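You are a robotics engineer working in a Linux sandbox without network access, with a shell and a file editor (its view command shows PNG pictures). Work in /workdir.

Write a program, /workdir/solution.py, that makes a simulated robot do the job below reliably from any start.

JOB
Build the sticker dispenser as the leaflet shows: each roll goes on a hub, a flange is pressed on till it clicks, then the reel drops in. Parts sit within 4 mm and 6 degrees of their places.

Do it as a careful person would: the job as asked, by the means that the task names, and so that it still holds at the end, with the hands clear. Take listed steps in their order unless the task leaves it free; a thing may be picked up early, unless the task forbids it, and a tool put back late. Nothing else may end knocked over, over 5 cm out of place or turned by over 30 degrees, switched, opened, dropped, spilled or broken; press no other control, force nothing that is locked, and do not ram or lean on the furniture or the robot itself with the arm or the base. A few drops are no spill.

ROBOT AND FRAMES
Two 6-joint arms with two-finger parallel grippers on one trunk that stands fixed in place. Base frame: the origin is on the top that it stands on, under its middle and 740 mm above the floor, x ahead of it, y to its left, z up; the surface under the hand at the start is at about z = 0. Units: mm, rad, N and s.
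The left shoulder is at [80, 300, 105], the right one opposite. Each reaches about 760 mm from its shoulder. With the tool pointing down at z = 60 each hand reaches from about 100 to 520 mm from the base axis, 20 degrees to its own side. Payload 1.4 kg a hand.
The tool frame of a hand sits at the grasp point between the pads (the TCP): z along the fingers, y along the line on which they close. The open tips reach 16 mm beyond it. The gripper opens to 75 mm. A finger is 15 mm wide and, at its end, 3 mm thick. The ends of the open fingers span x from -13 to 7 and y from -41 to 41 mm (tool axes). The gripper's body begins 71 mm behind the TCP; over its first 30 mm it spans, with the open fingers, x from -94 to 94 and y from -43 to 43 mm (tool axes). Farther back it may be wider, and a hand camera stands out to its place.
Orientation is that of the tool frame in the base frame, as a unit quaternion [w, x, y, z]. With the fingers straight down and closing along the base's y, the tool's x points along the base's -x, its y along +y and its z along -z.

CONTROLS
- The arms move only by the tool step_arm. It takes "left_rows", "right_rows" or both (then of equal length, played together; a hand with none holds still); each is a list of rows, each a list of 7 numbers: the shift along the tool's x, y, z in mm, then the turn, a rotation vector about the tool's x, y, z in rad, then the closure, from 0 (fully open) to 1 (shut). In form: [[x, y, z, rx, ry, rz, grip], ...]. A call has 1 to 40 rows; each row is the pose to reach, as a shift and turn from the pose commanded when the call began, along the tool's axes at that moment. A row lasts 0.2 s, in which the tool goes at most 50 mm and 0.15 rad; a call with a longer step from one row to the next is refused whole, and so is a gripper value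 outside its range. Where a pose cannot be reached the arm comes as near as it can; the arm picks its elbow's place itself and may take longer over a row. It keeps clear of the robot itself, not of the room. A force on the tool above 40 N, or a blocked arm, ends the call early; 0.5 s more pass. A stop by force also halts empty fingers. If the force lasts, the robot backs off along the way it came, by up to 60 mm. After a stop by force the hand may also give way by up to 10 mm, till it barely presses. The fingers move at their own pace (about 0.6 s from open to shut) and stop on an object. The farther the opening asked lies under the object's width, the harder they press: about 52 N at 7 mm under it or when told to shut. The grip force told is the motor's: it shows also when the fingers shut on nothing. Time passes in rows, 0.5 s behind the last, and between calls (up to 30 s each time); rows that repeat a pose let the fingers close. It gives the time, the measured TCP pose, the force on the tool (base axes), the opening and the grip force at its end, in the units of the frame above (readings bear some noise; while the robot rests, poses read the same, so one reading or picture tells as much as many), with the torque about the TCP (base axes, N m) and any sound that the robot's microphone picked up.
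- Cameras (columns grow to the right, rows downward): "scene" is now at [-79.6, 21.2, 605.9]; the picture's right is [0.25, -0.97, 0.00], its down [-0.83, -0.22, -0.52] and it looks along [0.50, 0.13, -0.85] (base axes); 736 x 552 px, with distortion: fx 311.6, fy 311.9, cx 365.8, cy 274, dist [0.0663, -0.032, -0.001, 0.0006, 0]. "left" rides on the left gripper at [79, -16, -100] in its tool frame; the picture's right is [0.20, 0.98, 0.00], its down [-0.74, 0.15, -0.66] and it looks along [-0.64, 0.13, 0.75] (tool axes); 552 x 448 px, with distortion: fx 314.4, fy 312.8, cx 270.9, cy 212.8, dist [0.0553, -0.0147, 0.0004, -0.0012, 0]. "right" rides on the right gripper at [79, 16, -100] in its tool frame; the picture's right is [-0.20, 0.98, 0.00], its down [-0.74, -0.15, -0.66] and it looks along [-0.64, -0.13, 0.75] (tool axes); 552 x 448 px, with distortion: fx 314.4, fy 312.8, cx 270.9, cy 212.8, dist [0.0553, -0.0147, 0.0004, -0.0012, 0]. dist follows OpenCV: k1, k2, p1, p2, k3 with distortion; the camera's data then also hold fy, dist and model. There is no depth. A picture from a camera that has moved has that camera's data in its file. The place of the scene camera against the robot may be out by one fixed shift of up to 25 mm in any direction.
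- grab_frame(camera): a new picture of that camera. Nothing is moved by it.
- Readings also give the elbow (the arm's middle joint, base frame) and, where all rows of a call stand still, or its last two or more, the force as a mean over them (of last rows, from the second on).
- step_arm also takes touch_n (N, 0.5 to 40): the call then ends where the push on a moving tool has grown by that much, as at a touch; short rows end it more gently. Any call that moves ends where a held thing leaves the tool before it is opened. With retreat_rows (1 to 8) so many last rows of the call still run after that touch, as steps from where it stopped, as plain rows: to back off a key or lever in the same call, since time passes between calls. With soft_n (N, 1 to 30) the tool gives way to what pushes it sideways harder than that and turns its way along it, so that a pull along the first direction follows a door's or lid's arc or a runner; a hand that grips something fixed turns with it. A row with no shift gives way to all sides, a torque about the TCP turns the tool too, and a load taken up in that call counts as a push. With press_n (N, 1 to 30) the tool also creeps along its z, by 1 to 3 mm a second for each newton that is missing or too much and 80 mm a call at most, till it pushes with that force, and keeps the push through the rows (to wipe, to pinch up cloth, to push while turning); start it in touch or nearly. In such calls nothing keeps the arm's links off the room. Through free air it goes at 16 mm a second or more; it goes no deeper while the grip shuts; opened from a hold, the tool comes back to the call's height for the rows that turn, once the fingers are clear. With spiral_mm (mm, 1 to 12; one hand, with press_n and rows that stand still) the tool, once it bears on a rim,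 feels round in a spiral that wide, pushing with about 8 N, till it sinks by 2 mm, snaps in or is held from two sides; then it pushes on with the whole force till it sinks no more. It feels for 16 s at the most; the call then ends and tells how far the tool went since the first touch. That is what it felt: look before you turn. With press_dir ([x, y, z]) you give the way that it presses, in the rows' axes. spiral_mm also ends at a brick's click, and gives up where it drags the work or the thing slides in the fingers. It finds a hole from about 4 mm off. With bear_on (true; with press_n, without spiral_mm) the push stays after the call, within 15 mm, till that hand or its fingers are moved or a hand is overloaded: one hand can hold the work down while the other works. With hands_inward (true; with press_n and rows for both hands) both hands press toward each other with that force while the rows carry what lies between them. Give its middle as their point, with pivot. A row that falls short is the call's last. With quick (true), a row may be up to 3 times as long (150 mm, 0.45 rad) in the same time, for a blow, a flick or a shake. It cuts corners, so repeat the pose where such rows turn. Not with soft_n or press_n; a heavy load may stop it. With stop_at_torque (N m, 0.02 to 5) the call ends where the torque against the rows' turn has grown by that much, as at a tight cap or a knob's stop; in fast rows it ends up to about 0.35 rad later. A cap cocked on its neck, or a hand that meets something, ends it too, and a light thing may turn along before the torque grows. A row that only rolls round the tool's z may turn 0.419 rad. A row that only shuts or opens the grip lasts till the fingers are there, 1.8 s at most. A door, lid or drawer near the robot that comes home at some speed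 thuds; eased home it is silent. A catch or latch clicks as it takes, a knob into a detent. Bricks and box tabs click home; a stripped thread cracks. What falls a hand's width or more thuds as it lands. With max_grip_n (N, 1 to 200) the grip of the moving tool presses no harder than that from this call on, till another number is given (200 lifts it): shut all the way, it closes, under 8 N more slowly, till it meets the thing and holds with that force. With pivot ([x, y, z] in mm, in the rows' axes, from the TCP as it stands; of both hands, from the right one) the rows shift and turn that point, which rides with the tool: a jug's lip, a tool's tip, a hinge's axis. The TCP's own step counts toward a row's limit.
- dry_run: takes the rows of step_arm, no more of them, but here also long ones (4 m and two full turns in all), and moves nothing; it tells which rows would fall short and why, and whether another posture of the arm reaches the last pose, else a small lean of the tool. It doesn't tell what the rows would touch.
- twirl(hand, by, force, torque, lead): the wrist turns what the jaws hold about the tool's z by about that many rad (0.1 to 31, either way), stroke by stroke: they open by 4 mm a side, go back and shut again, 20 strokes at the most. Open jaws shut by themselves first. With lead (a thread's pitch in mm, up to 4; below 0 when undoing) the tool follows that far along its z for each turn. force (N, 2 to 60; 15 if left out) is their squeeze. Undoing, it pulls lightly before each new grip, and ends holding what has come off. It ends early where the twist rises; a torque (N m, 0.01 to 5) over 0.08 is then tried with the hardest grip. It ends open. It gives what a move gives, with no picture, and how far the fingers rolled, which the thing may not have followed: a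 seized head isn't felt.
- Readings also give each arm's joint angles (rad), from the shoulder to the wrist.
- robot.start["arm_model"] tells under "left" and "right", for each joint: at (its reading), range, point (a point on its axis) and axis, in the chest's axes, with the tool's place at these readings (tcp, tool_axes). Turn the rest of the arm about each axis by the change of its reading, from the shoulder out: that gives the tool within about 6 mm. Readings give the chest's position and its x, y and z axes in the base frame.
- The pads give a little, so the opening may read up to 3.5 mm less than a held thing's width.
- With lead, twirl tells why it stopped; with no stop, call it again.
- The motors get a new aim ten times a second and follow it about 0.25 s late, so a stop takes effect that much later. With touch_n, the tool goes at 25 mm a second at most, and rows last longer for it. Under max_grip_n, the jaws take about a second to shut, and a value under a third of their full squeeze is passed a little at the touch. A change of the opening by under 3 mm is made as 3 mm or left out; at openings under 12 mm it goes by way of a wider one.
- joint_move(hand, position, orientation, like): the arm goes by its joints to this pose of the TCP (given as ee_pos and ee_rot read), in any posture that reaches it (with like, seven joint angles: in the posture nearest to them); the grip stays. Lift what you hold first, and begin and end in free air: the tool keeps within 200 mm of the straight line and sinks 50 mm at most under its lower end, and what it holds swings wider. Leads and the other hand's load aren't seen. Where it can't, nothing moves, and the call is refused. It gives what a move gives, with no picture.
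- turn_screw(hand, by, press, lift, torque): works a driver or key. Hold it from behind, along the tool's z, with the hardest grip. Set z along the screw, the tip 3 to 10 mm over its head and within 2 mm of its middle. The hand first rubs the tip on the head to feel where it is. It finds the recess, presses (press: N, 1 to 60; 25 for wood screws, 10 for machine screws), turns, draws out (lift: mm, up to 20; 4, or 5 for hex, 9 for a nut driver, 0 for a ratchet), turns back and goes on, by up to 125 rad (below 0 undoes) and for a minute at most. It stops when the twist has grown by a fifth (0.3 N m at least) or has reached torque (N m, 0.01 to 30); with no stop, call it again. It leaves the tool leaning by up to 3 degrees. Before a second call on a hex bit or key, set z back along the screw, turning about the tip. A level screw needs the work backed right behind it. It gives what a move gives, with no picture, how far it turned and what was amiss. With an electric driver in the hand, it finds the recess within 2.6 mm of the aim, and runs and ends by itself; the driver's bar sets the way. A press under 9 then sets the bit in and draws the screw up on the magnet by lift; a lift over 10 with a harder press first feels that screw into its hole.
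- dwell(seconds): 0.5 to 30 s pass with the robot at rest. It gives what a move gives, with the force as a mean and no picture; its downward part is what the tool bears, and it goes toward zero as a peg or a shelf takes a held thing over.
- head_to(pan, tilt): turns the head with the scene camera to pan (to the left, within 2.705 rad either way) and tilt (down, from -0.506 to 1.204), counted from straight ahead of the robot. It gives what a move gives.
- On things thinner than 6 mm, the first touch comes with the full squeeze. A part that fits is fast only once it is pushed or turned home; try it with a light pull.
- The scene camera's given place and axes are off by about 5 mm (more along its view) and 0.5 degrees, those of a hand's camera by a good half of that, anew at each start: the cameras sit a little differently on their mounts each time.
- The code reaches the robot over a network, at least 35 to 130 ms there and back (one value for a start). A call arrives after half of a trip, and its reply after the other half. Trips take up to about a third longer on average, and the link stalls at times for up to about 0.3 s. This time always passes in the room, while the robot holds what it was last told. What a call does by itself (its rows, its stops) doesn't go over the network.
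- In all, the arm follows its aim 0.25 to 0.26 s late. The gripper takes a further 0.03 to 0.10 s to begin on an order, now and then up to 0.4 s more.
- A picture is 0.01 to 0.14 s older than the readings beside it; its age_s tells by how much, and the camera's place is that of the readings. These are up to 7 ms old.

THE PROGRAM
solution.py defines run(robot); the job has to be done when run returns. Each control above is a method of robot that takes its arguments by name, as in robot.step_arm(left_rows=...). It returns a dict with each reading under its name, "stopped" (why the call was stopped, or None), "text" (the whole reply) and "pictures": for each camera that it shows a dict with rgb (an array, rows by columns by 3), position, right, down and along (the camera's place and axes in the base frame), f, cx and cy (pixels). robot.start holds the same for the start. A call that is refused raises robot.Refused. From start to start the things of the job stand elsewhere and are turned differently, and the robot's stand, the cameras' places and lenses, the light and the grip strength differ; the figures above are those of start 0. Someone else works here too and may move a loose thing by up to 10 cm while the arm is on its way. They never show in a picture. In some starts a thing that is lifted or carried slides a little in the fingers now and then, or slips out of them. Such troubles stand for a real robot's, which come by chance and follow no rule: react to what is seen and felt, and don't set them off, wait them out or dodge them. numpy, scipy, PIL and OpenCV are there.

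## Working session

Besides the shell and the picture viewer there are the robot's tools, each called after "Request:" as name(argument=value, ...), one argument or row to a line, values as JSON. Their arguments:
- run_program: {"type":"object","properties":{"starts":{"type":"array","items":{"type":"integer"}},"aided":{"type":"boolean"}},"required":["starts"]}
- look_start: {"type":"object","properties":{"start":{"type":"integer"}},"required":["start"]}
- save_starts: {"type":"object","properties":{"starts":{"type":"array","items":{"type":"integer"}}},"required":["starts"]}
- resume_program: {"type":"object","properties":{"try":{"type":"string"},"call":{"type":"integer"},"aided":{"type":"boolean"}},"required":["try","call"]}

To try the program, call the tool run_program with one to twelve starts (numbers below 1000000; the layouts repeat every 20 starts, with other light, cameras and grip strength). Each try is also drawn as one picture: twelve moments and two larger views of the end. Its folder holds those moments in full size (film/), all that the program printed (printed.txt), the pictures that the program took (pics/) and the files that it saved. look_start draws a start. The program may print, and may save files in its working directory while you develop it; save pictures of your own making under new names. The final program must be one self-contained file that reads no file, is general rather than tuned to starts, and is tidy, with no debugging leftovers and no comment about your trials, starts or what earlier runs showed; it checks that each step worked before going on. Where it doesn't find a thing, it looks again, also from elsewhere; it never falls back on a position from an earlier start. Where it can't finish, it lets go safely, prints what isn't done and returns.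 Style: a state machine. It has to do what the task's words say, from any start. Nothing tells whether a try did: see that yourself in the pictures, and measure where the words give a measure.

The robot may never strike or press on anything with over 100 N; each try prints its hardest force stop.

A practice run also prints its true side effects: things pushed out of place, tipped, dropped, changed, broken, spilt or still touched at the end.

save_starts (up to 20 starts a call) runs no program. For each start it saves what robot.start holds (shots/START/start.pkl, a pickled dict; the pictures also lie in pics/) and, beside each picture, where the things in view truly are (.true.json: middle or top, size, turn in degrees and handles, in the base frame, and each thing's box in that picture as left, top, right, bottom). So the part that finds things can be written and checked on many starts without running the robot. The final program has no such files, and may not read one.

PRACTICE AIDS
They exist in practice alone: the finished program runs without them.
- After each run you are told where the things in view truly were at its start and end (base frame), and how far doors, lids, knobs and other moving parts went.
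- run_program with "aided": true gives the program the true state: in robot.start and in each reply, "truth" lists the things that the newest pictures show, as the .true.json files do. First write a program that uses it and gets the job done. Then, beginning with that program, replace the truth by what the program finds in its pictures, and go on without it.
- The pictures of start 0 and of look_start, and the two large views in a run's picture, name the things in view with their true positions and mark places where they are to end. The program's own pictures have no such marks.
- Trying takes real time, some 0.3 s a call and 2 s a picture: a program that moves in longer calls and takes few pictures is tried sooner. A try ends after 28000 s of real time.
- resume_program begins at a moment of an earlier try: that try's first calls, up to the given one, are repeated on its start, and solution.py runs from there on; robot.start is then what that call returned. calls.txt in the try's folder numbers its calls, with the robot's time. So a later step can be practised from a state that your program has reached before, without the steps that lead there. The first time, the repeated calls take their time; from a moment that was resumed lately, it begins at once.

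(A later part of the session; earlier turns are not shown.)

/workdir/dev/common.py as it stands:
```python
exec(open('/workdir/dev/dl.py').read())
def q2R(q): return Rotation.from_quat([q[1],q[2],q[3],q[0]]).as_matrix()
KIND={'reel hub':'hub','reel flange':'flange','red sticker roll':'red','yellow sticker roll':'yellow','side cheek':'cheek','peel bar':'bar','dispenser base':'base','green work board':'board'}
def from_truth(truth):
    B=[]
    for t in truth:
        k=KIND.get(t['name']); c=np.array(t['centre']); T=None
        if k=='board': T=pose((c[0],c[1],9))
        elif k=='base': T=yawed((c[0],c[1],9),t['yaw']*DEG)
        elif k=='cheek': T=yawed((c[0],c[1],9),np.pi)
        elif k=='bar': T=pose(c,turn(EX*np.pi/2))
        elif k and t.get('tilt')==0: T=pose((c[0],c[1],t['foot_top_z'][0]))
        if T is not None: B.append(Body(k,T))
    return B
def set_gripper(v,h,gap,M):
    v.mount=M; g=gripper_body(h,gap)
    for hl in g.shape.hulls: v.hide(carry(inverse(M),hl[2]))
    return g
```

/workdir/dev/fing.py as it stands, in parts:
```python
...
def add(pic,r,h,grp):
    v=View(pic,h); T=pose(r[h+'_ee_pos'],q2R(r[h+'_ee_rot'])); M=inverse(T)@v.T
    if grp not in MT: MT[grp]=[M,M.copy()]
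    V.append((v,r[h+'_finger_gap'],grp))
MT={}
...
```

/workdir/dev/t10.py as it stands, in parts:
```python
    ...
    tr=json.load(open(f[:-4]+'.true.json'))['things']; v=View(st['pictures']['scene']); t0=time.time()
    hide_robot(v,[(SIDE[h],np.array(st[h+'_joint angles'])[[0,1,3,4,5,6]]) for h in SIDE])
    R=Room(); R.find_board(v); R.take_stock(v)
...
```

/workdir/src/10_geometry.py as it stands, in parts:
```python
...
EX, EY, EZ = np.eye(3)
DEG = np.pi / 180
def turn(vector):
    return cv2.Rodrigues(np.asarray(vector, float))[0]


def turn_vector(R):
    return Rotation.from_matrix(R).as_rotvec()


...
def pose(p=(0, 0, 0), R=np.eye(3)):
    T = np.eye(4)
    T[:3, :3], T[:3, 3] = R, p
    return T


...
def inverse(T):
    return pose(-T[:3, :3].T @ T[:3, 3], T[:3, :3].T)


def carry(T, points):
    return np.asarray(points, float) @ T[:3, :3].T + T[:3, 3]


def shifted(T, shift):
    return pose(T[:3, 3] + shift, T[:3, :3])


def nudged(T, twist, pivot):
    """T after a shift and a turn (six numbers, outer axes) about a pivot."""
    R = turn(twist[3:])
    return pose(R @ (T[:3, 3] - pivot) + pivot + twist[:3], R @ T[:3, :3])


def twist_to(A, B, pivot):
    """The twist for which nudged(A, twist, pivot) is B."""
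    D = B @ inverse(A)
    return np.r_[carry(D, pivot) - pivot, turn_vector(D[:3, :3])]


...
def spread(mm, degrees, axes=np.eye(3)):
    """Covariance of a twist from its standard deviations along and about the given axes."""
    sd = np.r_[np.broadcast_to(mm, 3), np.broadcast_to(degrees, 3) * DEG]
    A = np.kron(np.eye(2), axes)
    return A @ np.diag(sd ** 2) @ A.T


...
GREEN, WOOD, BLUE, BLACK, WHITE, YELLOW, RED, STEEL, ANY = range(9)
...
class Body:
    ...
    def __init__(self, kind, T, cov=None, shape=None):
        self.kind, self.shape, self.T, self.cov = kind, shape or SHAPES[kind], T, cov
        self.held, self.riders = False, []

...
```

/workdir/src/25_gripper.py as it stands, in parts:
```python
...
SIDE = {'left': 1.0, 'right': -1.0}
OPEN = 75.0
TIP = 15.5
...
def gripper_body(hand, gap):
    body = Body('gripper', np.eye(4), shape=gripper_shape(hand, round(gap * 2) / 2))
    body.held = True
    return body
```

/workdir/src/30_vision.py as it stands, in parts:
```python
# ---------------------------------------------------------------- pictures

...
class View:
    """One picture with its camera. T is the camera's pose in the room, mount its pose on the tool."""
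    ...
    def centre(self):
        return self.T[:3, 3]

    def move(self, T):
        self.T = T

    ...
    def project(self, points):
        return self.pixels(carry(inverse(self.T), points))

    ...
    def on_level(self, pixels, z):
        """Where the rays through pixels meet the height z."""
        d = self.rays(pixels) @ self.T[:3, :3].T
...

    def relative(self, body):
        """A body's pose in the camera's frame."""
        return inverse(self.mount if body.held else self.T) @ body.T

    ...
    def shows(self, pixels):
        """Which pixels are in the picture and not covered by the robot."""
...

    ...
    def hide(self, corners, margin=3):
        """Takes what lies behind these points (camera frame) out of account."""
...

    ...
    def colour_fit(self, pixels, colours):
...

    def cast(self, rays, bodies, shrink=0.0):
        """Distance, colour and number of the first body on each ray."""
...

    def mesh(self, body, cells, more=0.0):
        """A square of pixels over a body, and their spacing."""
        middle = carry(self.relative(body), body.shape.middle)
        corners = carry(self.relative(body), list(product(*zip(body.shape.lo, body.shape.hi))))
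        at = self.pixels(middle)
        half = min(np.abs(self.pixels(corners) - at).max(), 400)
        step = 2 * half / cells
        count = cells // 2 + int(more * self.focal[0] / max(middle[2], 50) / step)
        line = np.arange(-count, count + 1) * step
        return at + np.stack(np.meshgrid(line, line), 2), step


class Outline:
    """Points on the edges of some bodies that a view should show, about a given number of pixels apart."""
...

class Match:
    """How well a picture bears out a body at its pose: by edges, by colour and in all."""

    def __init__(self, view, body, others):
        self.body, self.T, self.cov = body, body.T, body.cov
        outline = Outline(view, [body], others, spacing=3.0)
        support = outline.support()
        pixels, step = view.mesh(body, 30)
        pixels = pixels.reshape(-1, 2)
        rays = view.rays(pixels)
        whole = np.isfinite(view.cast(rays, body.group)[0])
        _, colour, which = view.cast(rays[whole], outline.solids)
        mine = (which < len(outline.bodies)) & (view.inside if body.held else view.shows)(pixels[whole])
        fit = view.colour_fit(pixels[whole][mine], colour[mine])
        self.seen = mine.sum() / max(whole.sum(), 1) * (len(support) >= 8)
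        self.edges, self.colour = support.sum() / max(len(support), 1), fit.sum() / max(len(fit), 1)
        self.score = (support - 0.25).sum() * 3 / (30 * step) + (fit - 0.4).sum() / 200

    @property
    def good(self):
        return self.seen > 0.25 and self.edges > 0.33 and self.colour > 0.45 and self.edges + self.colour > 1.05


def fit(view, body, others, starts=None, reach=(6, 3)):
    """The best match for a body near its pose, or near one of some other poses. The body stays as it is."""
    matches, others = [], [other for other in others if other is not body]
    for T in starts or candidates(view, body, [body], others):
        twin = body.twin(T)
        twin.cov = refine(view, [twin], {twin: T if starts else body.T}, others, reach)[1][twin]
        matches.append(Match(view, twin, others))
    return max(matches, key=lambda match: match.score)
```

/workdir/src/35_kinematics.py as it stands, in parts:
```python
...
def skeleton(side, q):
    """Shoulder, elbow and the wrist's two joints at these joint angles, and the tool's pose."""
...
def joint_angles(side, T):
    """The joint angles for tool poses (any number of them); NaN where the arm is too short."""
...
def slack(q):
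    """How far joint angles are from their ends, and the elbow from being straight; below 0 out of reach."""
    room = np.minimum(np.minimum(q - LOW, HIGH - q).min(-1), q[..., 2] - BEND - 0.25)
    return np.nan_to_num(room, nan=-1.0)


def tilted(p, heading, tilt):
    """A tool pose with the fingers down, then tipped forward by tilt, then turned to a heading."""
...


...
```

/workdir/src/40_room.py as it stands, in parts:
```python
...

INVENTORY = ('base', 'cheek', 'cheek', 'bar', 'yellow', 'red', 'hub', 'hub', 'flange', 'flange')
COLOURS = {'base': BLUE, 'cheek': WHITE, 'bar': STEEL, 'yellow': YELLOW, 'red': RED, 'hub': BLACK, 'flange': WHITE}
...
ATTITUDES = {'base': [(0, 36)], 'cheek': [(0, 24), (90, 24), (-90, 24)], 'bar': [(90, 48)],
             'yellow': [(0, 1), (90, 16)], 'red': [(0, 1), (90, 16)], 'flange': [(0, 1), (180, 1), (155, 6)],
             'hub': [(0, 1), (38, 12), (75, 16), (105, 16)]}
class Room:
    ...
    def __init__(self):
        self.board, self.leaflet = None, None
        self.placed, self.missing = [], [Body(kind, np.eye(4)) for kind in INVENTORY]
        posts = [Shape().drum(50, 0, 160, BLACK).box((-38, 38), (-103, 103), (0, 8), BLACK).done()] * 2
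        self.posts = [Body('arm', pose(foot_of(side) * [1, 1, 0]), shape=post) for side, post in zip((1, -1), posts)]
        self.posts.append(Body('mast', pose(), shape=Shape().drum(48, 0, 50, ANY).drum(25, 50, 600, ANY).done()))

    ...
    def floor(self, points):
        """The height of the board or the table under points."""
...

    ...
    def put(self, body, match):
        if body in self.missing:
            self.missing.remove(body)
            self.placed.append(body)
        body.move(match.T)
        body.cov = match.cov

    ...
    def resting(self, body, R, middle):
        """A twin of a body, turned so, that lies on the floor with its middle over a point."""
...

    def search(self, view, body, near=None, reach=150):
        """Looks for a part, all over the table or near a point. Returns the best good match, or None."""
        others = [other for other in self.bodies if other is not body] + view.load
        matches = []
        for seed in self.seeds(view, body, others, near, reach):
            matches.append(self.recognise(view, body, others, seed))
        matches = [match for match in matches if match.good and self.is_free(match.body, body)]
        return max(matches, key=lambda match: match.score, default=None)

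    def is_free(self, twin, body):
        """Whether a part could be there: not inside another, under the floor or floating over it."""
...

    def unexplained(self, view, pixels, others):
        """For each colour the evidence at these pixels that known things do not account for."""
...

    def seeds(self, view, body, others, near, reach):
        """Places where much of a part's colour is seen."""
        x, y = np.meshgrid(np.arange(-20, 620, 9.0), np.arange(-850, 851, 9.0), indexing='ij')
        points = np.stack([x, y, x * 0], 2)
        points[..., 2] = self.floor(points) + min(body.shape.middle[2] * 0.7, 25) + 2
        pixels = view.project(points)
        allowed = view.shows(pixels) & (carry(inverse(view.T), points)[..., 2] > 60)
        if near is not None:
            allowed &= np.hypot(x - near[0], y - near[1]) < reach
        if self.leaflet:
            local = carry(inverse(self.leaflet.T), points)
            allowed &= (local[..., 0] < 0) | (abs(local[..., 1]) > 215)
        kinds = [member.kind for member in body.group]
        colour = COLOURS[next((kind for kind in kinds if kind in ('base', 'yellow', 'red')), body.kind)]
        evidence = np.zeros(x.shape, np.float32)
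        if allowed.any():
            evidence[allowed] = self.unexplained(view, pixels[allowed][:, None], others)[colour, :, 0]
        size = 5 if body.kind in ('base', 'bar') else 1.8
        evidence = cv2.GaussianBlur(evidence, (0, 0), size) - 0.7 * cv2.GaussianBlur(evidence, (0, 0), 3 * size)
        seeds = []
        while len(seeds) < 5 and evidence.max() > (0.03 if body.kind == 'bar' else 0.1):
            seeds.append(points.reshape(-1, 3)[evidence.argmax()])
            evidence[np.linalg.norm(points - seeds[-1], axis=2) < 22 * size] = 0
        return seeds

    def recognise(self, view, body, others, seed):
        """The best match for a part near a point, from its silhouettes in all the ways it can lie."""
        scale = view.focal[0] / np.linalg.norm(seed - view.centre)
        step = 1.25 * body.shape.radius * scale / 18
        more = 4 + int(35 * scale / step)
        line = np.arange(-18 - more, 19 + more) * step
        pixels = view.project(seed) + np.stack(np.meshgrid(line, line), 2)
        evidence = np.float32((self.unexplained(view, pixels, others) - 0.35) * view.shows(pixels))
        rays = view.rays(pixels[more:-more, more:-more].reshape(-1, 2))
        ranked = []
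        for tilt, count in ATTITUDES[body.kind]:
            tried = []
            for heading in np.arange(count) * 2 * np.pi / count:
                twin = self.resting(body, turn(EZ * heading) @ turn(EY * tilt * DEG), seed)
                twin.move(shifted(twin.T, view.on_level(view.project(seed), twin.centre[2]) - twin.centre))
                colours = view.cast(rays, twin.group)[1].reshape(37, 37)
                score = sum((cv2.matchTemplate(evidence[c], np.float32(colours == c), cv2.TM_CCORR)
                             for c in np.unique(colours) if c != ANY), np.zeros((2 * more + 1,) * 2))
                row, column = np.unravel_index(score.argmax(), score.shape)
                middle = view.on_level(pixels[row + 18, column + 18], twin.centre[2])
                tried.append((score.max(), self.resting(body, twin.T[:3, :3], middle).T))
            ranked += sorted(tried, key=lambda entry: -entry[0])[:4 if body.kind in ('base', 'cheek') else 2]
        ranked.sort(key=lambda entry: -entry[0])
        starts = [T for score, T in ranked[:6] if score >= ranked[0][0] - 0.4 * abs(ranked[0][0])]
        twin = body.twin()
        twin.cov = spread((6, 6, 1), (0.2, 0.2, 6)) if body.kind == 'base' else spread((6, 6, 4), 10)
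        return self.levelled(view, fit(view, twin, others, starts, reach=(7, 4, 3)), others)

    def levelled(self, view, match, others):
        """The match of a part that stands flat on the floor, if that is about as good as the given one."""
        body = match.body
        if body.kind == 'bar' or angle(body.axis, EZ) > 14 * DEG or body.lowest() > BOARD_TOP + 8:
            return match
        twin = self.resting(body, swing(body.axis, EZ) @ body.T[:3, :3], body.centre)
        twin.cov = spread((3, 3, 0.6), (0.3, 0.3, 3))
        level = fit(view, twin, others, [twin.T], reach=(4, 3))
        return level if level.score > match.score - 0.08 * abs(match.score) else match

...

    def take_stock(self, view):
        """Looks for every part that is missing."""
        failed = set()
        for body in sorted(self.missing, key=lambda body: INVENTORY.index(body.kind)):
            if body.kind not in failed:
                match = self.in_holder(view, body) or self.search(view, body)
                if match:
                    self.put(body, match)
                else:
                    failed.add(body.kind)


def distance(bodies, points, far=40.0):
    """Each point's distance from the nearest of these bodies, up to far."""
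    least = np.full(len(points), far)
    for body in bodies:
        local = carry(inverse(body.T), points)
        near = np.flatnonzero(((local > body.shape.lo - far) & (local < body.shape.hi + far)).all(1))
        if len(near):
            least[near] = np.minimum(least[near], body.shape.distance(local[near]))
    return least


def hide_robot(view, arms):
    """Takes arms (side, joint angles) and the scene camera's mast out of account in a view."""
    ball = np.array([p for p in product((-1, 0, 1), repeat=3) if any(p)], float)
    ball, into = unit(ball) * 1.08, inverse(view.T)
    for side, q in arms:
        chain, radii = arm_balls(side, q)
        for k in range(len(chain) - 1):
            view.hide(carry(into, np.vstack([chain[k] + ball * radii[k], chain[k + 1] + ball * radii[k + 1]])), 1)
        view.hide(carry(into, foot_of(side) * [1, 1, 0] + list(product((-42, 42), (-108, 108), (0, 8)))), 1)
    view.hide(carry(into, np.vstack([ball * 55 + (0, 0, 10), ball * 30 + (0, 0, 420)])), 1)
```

View /workdir/pics/a.png

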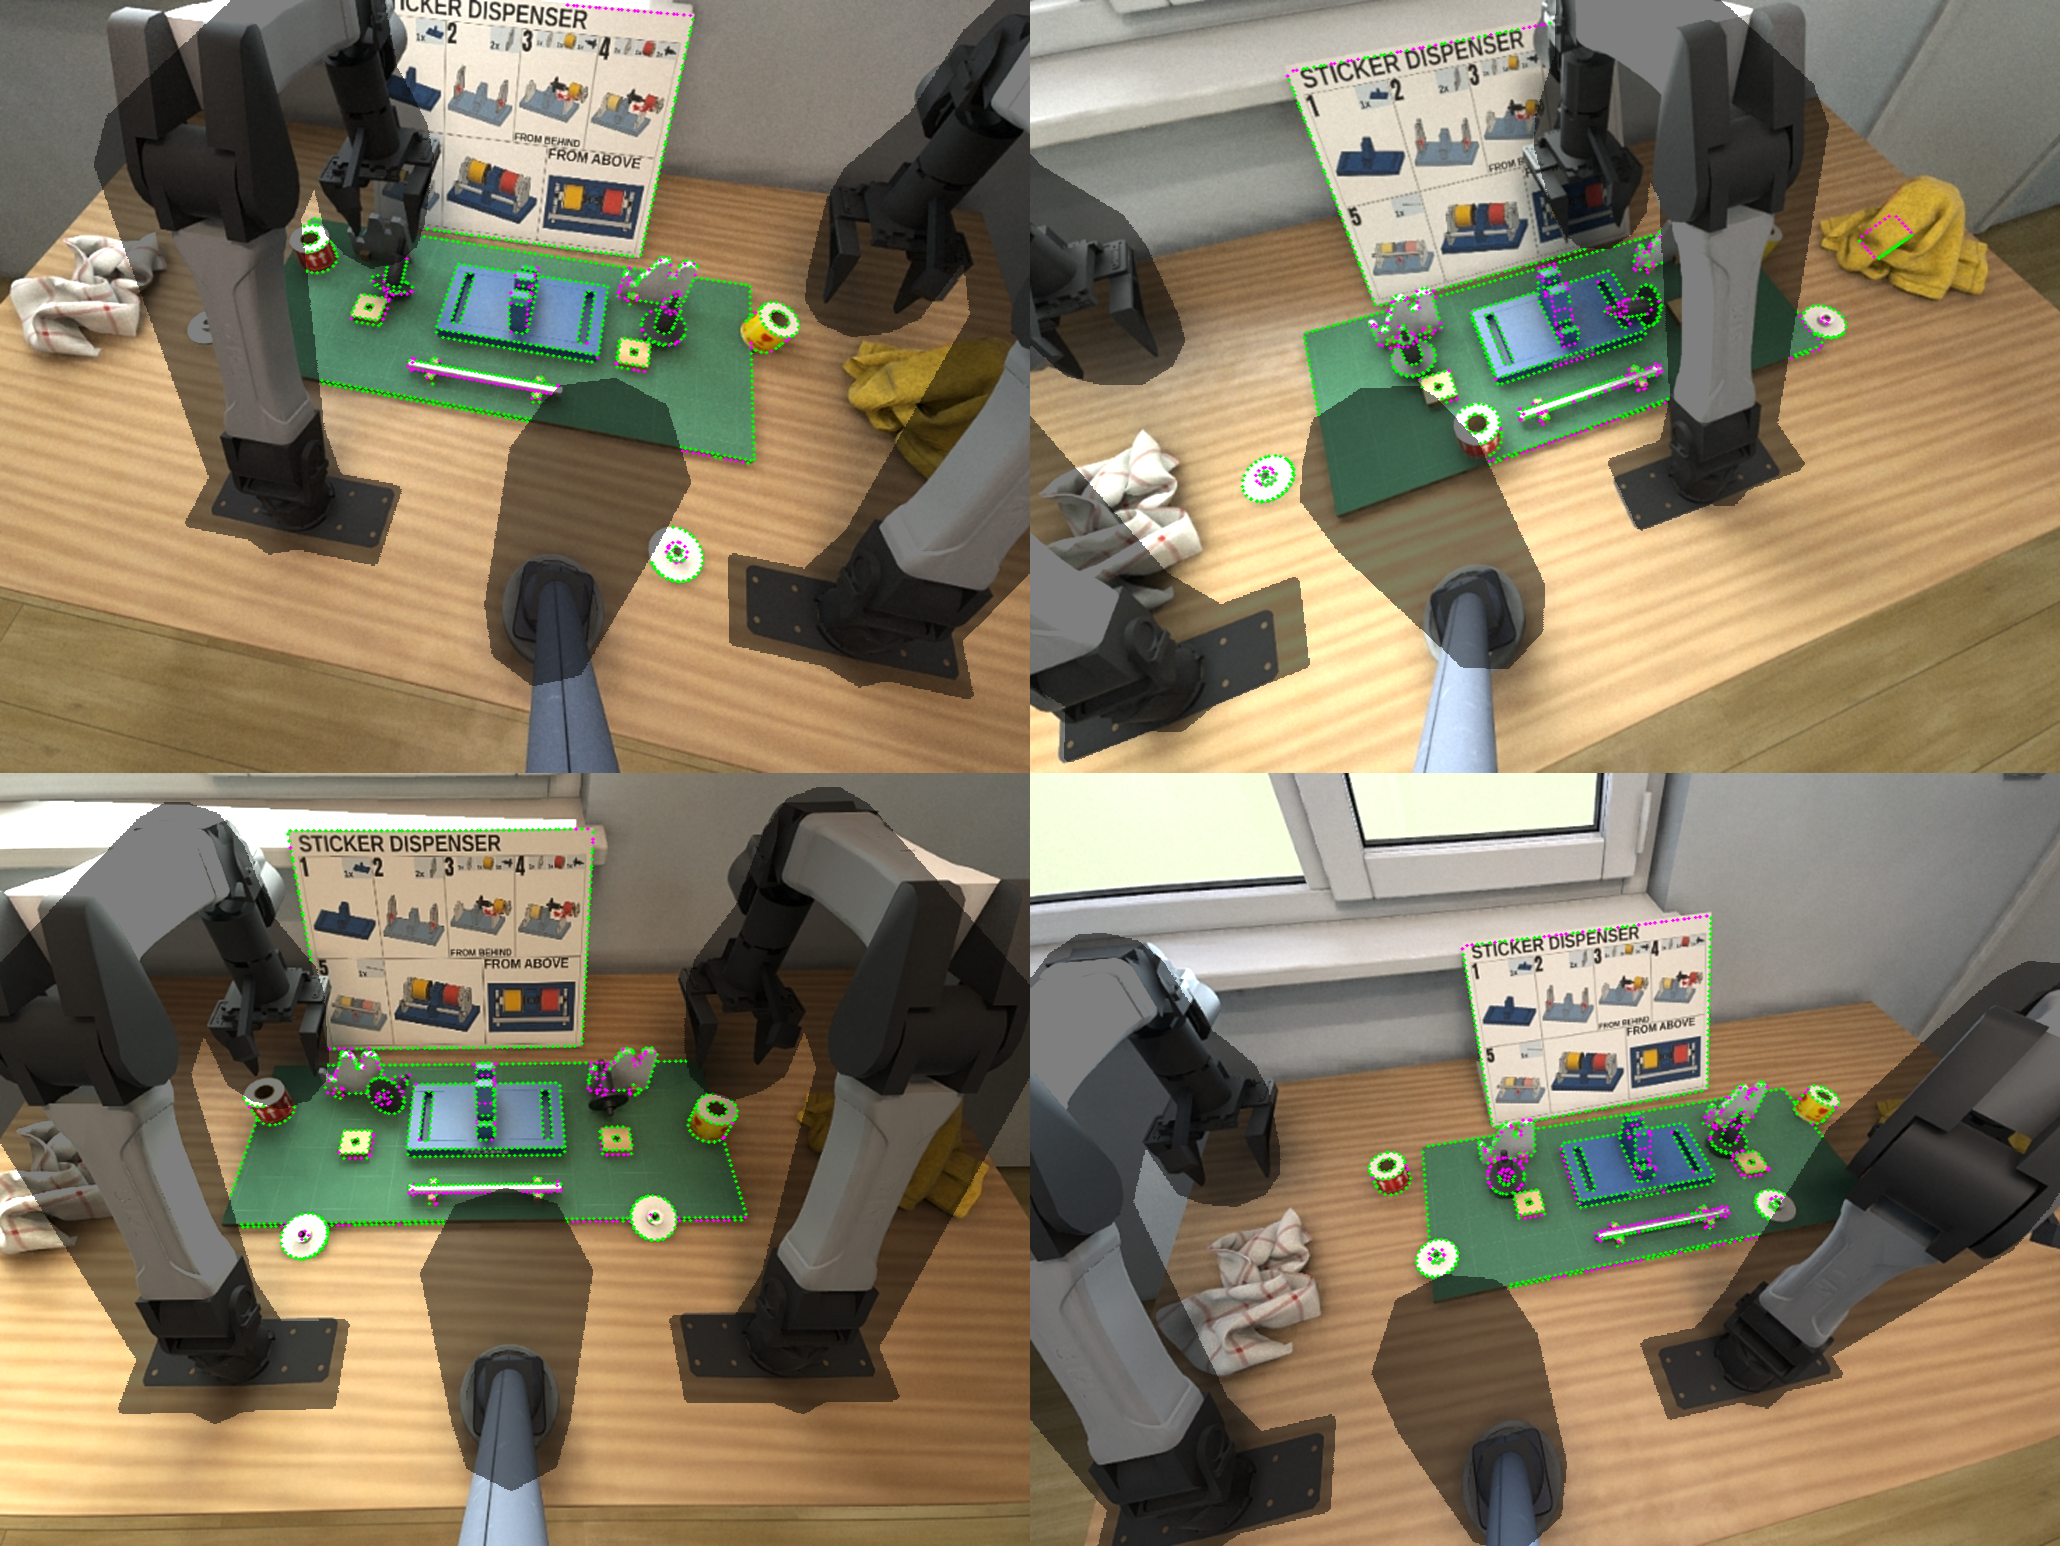

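```bash
cd /workdir; python3 - <<'E'
s=open('/workdir/src/30_vision.py').read()
i=s.index("class Match:"); j=s.index("def fit(")
s=s[:i]+'''class Match:
    """How well a picture bears out a body at its pose: by edges, by colour and in all."""

    def __init__(self, view, body, others):
        self.body, self.T, self.cov = body, body.T, body.cov
        outline = Outline(view, [body], others, spacing=3.0)
        support = outline.support()
        pixels, step = view.mesh(body, 36)
        shape, pixels = pixels.shape[:2], pixels.reshape(-1, 2)
        rays = view.rays(pixels)
        _, own, _ = view.cast(rays, body.group)
        _, colour, which = view.cast(rays, outline.solids)
        shown = (view.inside if body.held else view.shows)(pixels)
        mine = shown & (which >= 0) & (which < len(outline.bodies))
        agree = view.colour_fit(pixels[mine], colour[mine])
        masks = np.uint8(own != ANY).reshape(shape)
        wide = 2 * int(max(1, 1.5 / step)) + 1
        inner, outer = (cv2.dilate(masks, np.ones((k, k), np.uint8)).ravel() for k in (wide, wide + 4))
        around = shown & (outer > inner) & np.isin(colour, (ANY, GREEN))
        self.spill = max([view.colour_fit(pixels[around], c).sum() / max(around.sum(), 1)
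                          for c in np.unique(own) if c != ANY], default=0)
        self.seen = mine.sum() / max(masks.sum(), 1) * (len(support) >= 8)
        self.edges, self.colour = support.sum() / max(len(support), 1), agree.sum() / max(len(agree), 1)
        self.score = (support - 0.25).sum() * 3 / (36 * step) + (agree - 0.4).sum() / 290 - self.spill

    @property
    def good(self):
        least = {'hub': 0.3, 'cheek': 0.33, 'bar': 0.25, 'base': 0.4}.get(self.body.kind, 0.45)
        return self.seen > 0.25 and self.edges > least and self.colour > 0.45 and self.edges + self.colour > 0.95

    @property
    def distinct(self):
        return self.good and self.seen > 0.45 and self.spill < 0.35


'''+s[j:]
s=s.replace('''    def mesh(self, body, cells, more=0.0):
        """A square of pixels over a body, and their spacing."""
        middle = carry(self.relative(body), body.shape.middle)
        corners = carry(self.relative(body), list(product(*zip(body.shape.lo, body.shape.hi))))
        at = self.pixels(middle)
        half = min(np.abs(self.pixels(corners) - at).max(), 400)
        step = 2 * half / cells
        count = cells // 2 + int(more * self.focal[0] / max(middle[2], 50) / step)
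        line = np.arange(-count, count + 1) * step
        return at + np.stack(np.meshgrid(line, line), 2), step
''','''    def mesh(self, body, cells):
        """A square of pixels over a body, so many cells wide and a few more, and their spacing."""
        corners = self.pixels(carry(self.relative(body), list(product(*zip(body.shape.lo, body.shape.hi)))))
        corners = np.clip(corners, -300, self.size + 300)
        step = max(np.ptp(corners, axis=0).max(), 10) / cells
        line = np.arange(-cells / 2 - 3, cells / 2 + 4) * step
        return (corners.min(0) + corners.max(0)) / 2 + np.stack(np.meshgrid(line, line), 2), step
''')
open('/workdir/src/30_vision.py','w').write(s)

s=open('/workdir/src/40_room.py').read()
s=s.replace("if match.good and self.is_free(match.body, body)]","if match.distinct and self.is_free(match.body, body)]")
s=s.replace("ball * 30 + (0, 0, 420)","ball * 26 + (-90, 0, 420)")
s=s.replace("    view.hide(carry(into, np.vstack([ball * 55 + (0, 0, 10), ball * 26 + (-90, 0, 420)])), 1)","    view.hide(carry(into, np.vstack([ball * 55 + (0, 0, 10), ball * 26 + (-90, 0, 420)])), 1)")
i=s.index("        ranked = []\n"); j=s.index("    def levelled")
s=s[:i]+'''        ranked = []
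        for rank, (tilt, count) in enumerate(ATTITUDES[body.kind]):
            tried = []
            for heading in np.arange(count) * 2 * np.pi / count:
                twin = self.resting(body, turn(EZ * heading) @ turn(EY * tilt * DEG), seed)
                twin.move(shifted(twin.T, view.on_level(view.project(seed), twin.centre[2]) - twin.centre))
                colours = view.cast(rays, twin.group)[1].reshape(37, 37)
                score = sum((cv2.matchTemplate(evidence[c], np.float32(colours == c), cv2.TM_CCORR)
                             for c in np.unique(colours) if c != ANY), np.zeros((2 * more + 1,) * 2))
                row, column = np.unravel_index(score.argmax(), score.shape)
                middle = view.on_level(pixels[row + 18, column + 18], twin.centre[2])
                tried.append((score.max(), rank, self.resting(body, twin.T[:3, :3], middle)))
            ranked += sorted(tried, key=lambda entry: -entry[0])[:4 if body.kind in ('base', 'cheek') else 2]
        best, matches = max(entry[0] for entry in ranked), []
        for score, rank, twin in ranked:
            if score >= best - 0.4 * abs(best):
                twin.cov = spread((6, 6, 1), (0.2, 0.2, 6)) if body.kind == 'base' else spread((6, 6, 3), 10)
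                matches.append(self.levelled(view, fit(view, twin, others, [twin.T], reach=(7, 4, 3)), others))
                matches[-1].score -= (rank > 0) * 0.25 / scale * (body.kind != 'cheek')
        return max(matches, key=lambda match: match.score)

'''+s[j:]
i=s.index("def distance("); j=s.index("def hide_robot")
s=s[:i]+'''def distance(bodies, points, far=40.0):
    """Each point's distance from the nearest of these bodies, up to far (one figure, or one for each point)."""
    least = np.array(np.broadcast_to(far, len(points)), float)
    for body in bodies:
        local = carry(inverse(body.T), points)
        near = np.flatnonzero(np.maximum(body.shape.lo - local, local - body.shape.hi).max(1) < least)
        if len(near):
            least[near] = np.minimum(least[near], body.shape.distance(local[near]))
    return least


'''+s[j:]
s=s.replace('''    def take_stock(self, view):''','''    def note_clutter(self, view):
        """Marks where other things lie on the table, with a height that grows with their size."""
        pixels = view.project(TABLE)
        evidence = self.unexplained(view, pixels, self.bodies)
        strange = (evidence[[YELLOW, RED, BLUE, STEEL]].sum(0) > 0.5) & (self.floor(TABLE) == 0)
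        shown = view.shows(pixels)
        self.strange[shown] = strange[shown]
        blobs = cv2.morphologyEx(self.strange, cv2.MORPH_OPEN, np.ones((4, 4), np.uint8))
        depth = cv2.distanceTransform(blobs, cv2.DIST_L2, 3) * CELL
        self.clutter = cv2.dilate(np.minimum(30 * blobs + 1.5 * depth, 115), np.ones((3, 3), np.uint8))

    def over_clutter(self, points):
        """How high points are above those other things."""
        cell = np.clip(((points[:, :2] - TABLE[0, 0, :2]) / CELL).round().astype(int), 0, np.array(TABLE.shape[:2]) - 1)
        height = self.clutter[cell[:, 0], cell[:, 1]]
        return np.where(height > 0, points[:, 2] - height, np.inf)

    def take_stock(self, view):''')
s=s.replace('''        x, y = np.meshgrid(np.arange(-20, 620, 9.0), np.arange(-850, 851, 9.0), indexing='ij')
        points = np.stack([x, y, x * 0], 2)
        points[..., 2] = self.floor(points) + min(body.shape.middle[2] * 0.7, 25) + 2
''','''        points = TABLE + (self.floor(TABLE) + min(body.shape.middle[2] * 0.7, 25) + 2)[..., None] * EZ
''').replace("allowed &= np.hypot(x - near[0], y - near[1]) < reach","allowed &= np.linalg.norm((TABLE - near)[..., :2], axis=2) < reach").replace("evidence = np.zeros(x.shape, np.float32)","evidence = np.zeros(allowed.shape, np.float32)")
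s=s.replace("INVENTORY = (","CELL = 9.0\nTABLE = np.stack(np.meshgrid(np.arange(-20, 620, CELL), np.arange(-850, 851, CELL), [0], indexing='ij'), 3)[:, :, 0]\nINVENTORY = (",1)
s=s.replace("        self.board, self.leaflet = None, None\n","        self.board, self.leaflet = None, None\n        self.strange, self.clutter = np.zeros(TABLE.shape[:2], np.uint8), np.zeros(TABLE.shape[:2])\n")
s=s.replace("""        if body in self.missing:
            self.missing.remove(body)
            self.placed.append(body)
""","""        if body in self.missing:
            self.missing.remove(body)
            self.placed.append(body)
            body.inspected = False
""")
open('/workdir/src/40_room.py','w').write(s)
s=open('/workdir/src/10_geometry.py').read()
s=s.replace("self.held, self.riders = False, []","self.held, self.inspected, self.riders = False, False, []")
open('/workdir/src/10_geometry.py','w').write(s)
E
cat >> src/25_gripper.py <<'E'


@lru_cache(maxsize=64)
def hand_cloud(hand, gap):
    """Points (tool frame) that stand for the hand, and how far each is to stay from things."""
    points = []
    for s, z in product((1, -1), (TIP, 12, 8, 3, -3, -10, -18, -26, -35, -44, -53, -62)):
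        back = max(-56, -5.7 - 0.9 * (TIP - z))
        outer = np.interp(z, (-62, -43.5, -11.8, TIP), (21, 21, 7.5, 2.75))
        for x in np.linspace(5.5, back, 3 + int((5.5 - back) / 12)):
            for y in (np.interp(z, (-45, 1.7), (2.8, 0)), outer):
                points.append((x, s * (gap / 2 + y), z, np.interp(z, (-60, -10), (3, 0))))
    for x, y in product(np.linspace(-86, 2, 8), np.linspace(-42, 42, 7)):
        points.append((x, y, -69, 8))
    for x, y in product((-86, 2), np.linspace(-42, 42, 7)):
        points.append((x, y, -86, 9))
    side = -SIDE[hand]
    points += [(-44, 0, -115, 38), (-44, 0, -145, 38), (-44, 0, -180, 46),
               (85, 16 * side, -108, 29), (55, 10 * side, -125, 22), (20, 5 * side, -125, 22)]
    points = np.array(points, float)
    return points[:, :3], points[:, 3]
E
cat > src/45_arm.py <<'E'
# ---------------------------------------------------------------- the arms

class Trouble(Exception):
    """A step did not work. The state machine looks at the room again and goes on from there."""


class Arm:
    """One arm: its readings, what the pictures have taught about its errors, and its moves.

    error holds six joint offsets, a shift of the whole arm, a shift of the camera on the tool,
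    and a twist that stands for play and flex and fades as the arm moves on.
    """

    FLEETING = np.r_[0.6, 0.6, 0.6, np.full(3, 0.2 * DEG)] ** 2

    def __init__(self, robot, name):
        self.robot, self.name, self.side = robot, name, SIDE[name]
        self.error, self.cov, self.q = np.zeros(18), np.zeros((18, 18)), None
        self.read(robot.start)
        self.aim, self.closure, self.load = None, 0.0, None
        self.lag = np.array([0.25, 0.42, 0.45, 0.38, 0.25, 0.25]) * DEG
        self.given = inverse(skeleton(self.side, self.q)[1]) @ View(robot.start['pictures'][name]).T
        self.mount, self.mounts = self.given, []
        # The joints' offsets turn the hand by degrees, but in the middle of its range shift it little.
        usual = joint_angles(self.side, tilted((390, 300 * self.side, 90), 0, 0))
        mix = np.eye(18)
        mix[6:9, :6] = -self.sensitivity(usual, np.eye(4))[:3, :6]
        sizes = np.r_[np.array([1, 1, 1.2, 2.6, 2.2, 2.8]) * DEG, 10, 10, 5, 3.5, 2, 4, np.sqrt(self.FLEETING)]
        self.cov = mix @ np.diag(sizes ** 2) @ mix.T

    def read(self, reply):
        q = np.array(reply[self.name + '_joint angles'])[[0, 1, 3, 4, 5, 6]]
        if self.q is not None and abs(q - self.q).max() > 0.002:
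            keep = np.r_[np.ones(12), np.full(6, 0.9 * np.exp(-abs(q - self.q).max() / 0.2))]
            self.error *= keep
            self.cov = self.cov * np.outer(keep, keep) + np.diag((1 - keep ** 2) * np.r_[np.zeros(12), self.FLEETING])
        self.q, self.gap, self.reply = q, reply[self.name + '_finger_gap'], reply
        self.force = np.array(reply[self.name + '_force'])

    def carrier(self, q, error):
        """The pose that a tool would have on which the camera sat as given."""
        T = skeleton(self.side, q + error[:6])[1] @ pose(error[9:12])
        return nudged(T, error[12:] + np.r_[error[6:9], 0, 0, 0], T[:3, 3])

    def sensitivity(self, q, mount):
        """The twist of a thing on the tool for each error."""
        T = self.carrier(q, self.error) @ mount
        return np.array([twist_to(T, self.carrier(q, self.error + 1e-4 * e) @ mount, T[:3, 3]) for e in np.eye(18)]).T * 1e4

    def pose_at(self, q):
        return self.carrier(q, self.error) @ self.given @ inverse(self.mount)

    @property
    def T(self):
        """Where the tool truly is."""
        return self.pose_at(self.q)

    def joints(self, T):
        """The readings at which the tool is truly at T (any number of poses)."""
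        T = T @ self.mount @ inverse(self.given)
        T[..., :3, :3] = turn(-self.error[15:]) @ T[..., :3, :3]
        T[..., :3, 3] -= self.error[6:9] + self.error[12:15] + T[..., :3, :3] @ self.error[9:12]
        return joint_angles(self.side, T) - self.error[:6]

    def picture(self):
        """A picture from this hand, placed by the readings."""
        view = View(self.robot.grab_frame(camera=self.name)['pictures'][self.name])
        gripper = gripper_body(self.name, self.gap)
        if self.gap > 70 and len(self.mounts) < 9:
            self.find_fingers(view, gripper)
        H = self.sensitivity(self.q, self.given)
        view.T, view.mount, view.cov = self.T @ self.mount, self.mount, H @ self.cov @ H.T
        for _, _, corners in gripper.shape.hulls:
            view.hide(carry(inverse(self.mount), corners))
        view.load = [gripper] + [self.load] * bool(self.load)
        return view

    def find_fingers(self, view, gripper):
        """Learns from the fingers' edges how the camera sits on the tool."""
        view.mount, gripper.cov = self.given, spread((3.5, 2, 4), 0.3)
        match = fit(view, gripper, [], reach=(5, 3, 2))
        if match.edges > 0.35:
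            self.mounts.append(twist_to(np.eye(4), match.T, gripper.centre))
            self.mount = inverse(nudged(np.eye(4), np.median(self.mounts, 0), gripper.centre)) @ self.given

    def learn(self, before, view, cov):
        """Takes in that the camera was found at view.T, with this covariance, rather than at before."""
        gain = self.cov @ self.sensitivity(self.q, self.given).T @ np.linalg.inv(view.cov)
        self.error += gain @ twist_to(before, view.T, before[:3, 3])
        self.cov = self.cov - gain @ (view.cov - cov) @ gain.T
        self.cov = (self.cov + self.cov.T) / 2 + np.diag(np.r_[np.full(6, 0.01 * DEG), np.full(12, 0.0)] ** 2)

    # -------- moves

    def anchor(self):
        """Gives the arm a command in absolute terms, from which later rows are counted."""
        q = np.clip(self.q, LOW + 0.02, HIGH - 0.02)
        T = skeleton(self.side, q)[1]
        try:
            self.read(self.robot.joint_move(hand=self.name, position=T[:3, 3].tolist(), like=np.insert(q, 2, 0).tolist(),
                                            orientation=np.roll(Rotation.from_matrix(T[:3, :3]).as_quat(), 1).tolist()))
            self.anchored = True
        except self.robot.Refused:
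            self.anchored = False
        self.aim = q

    def play(self, path, **options):
        """Commands joint angles, a row for each. Returns why the arm was stopped, or None."""
        for k in range(0, len(path), 40):
            back = inverse(skeleton(self.side, self.aim)[1])
            steps = [back @ skeleton(self.side, q)[1] for q in path[k:k + 40]]
            rows = [[*T[:3, 3].tolist(), *turn_vector(T[:3, :3]).tolist(), self.closure] for T in steps]
            self.read(self.robot.step_arm(**{self.name + '_rows': rows}, **options))
            self.aim = path[k:k + 40][-1]
            if self.reply['stopped'] or 'out of reach' in self.reply['text'] or 'press_n' in options:
                self.aim, self.anchored = self.q, False
            if self.reply['stopped']:
                return self.reply['stopped']
        return None

    def drive(self, corners, pace=30.0, **options):
        """Goes through joint angles in rows of pace mm, leading each joint by its friction's lag."""
        path, last, start = [], self.aim, self.q
        lead = self.lag * np.tanh((corners[0] - self.q) / (0.12 * DEG))
        for k, q in enumerate(corners):
            if k:
                moved = q - corners[k - 1]
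                lead = np.clip(lead + 2 * moved, -self.lag, self.lag)
            goal = np.clip(q + lead, LOW + 0.003, HIGH - 0.003)
            count = int(np.ceil(max(span(self.side, last, goal) / pace, 1)))
            path += [last + (goal - last) * (i + 1) / count for i in range(count)]
            last = goal
        stopped = self.play(path, **options)
        if not stopped and self.anchored and not options:
            moved = corners[-1] - ([start] + list(corners))[-2]
            behind = np.clip((self.aim - self.q) * np.sign(moved), 0, 1.2 * DEG)
            self.lag += 0.15 * (abs(moved) > 1.5 * DEG) * (behind - self.lag)
        return stopped

    def line(self, goal, start=None):
        """Joint angles along the straight way of the tool to a pose."""
        start = self.T if start is None else start
        twist = twist_to(start, goal, start[:3, 3])
        count = 1 + int(np.linalg.norm(twist[:3]) / 6 + np.linalg.norm(twist[3:]) / 0.06)
        path = self.joints(np.array([nudged(start, twist * (k + 1) / count, start[:3, 3]) for k in range(count)]))
        if slack(path).min() < -0.03:
            raise Trouble('a move is out of reach')
        return list(path)

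    def glide(self, goal, pace=10.0, **options):
        return self.drive(self.line(goal), pace, **options)

    def miss(self, goal, point):
        """The shift of a point on the tool (given in its frame) and the turn that are left to a pose."""
        return twist_to(self.T, goal, carry(self.T, point))

    def settle(self, goal, point=(0, 0, 0), within=0.8, tries=4):
        """Corrects by the readings till a point on the tool is where it belongs, above all sideways."""
        for _ in range(tries):
            miss = self.miss(goal, point)
            if np.linalg.norm(miss * [1, 1, 0.6, 40, 40, 40]) < within or self.glide(goal):
                return

    def set_gap(self, gap, **options):
        self.closure = float(np.clip(1 - gap / OPEN, 0, 1))
        return self.play([self.aim] * 2, **options)


def span(side, a, b):
    """The length of the way between two sets of joint angles; turns count by what a row allows."""
    poses = [skeleton(side, a + (b - a) * f)[1] for f in np.linspace(0, 1, 2 + int(abs(b - a).max() / 0.25))]
    steps = np.array([twist_to(A, B, A[:3, 3]) for A, B in zip(poses, poses[1:])])
    return max(np.linalg.norm(steps[:, :3], axis=1).max(), 310 * np.linalg.norm(steps[:, 3:], axis=1).max()) * len(steps)
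E
python3 dev/t10.py 1 2 8 13 0 3 4 5 6 7 9 10 11 12 14 15 16 17 18 19
```

```text
1 7.3s [ 7. -7.] -0.1 leaf missing ['cheek', 'flange'] yellow e9 a-2 (0.98 0.82 0.75)
2 7.8s [-5. 15.] 0.2 leaf missing ['cheek', 'yellow']
8 5.4s [15.  1.] -0.0 leaf missing ['red', 'hub'] flange e7 a-5 (0.84 0.76 0.98)
13 5.6s [-3. -4.] -0.0 leaf missing [] yellow e6 a-2 (0.99 0.80 0.79)
0 6.2s [-14.  -8.] 0.0 leaf missing ['cheek', 'red', 'flange'] yellow e10 a-2 (0.97 0.85 0.80)
3 3.1s [17. 14.] -0.1 leaf missing []
4 5.7s [-6.  4.] 0.1 leaf missing ['cheek', 'yellow', 'red', 'hub'] flange e4 a143 (1.00 0.88 0.97)
5 4.4s [ -5. -16.] 0.3 leaf missing ['flange'] yellow e13 a-3 (0.75 0.75 0.61)
6 5.1s [ 8. -1.] -0.3 leaf missing ['yellow', 'red']
7 6.1s [ 5. 20.] 0.5 leaf missing ['cheek', 'red', 'hub', 'flange'] flange e8 a157 (1.00 0.88 0.96)
9 6.1s [13. 13.] 0.2 leaf missing ['cheek', 'red', 'flange']
10 4.1s [-10.   2.] 0.1 leaf missing []
11 4.6s [ 3. 10.] 0.1 leaf missing ['flange'] yellow e10 a-5 (0.54 0.79 0.88) red e7 a-4 (0.60 0.83 0.81)
12 7.2s [ 9. 17.] -0.0 leaf missing ['cheek', 'red', 'hub', 'flange']
14 6.8s [7. 4.] 0.7 leaf missing ['cheek', 'flange'] yellow e14 a-5 (0.84 0.75 0.63) flange e8 a-3 (0.97 0.72 0.96)
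15 6.3s [17. 14.] -0.1 leaf missing ['cheek', 'red', 'flange'] yellow e7 a-2 (0.99 0.85 0.76)
16 4.4s [ 3. -9.] -0.5 leaf missing ['flange'] red e10 a-1 (0.98 0.85 0.79)
17 4.9s [8. 1.] 0.1 leaf missing ['red'] flange e4 a148 (1.00 0.86 0.98) flange e9 a148 (1.00 0.77 0.94)
18 5.9s [19. -6.] -0.1 leaf missing ['red'] flange e6 a-5 (0.89 0.72 0.97)
19 5.8s [-7. 11.] -0.1 leaf missing ['cheek', 'red', 'flange']
```

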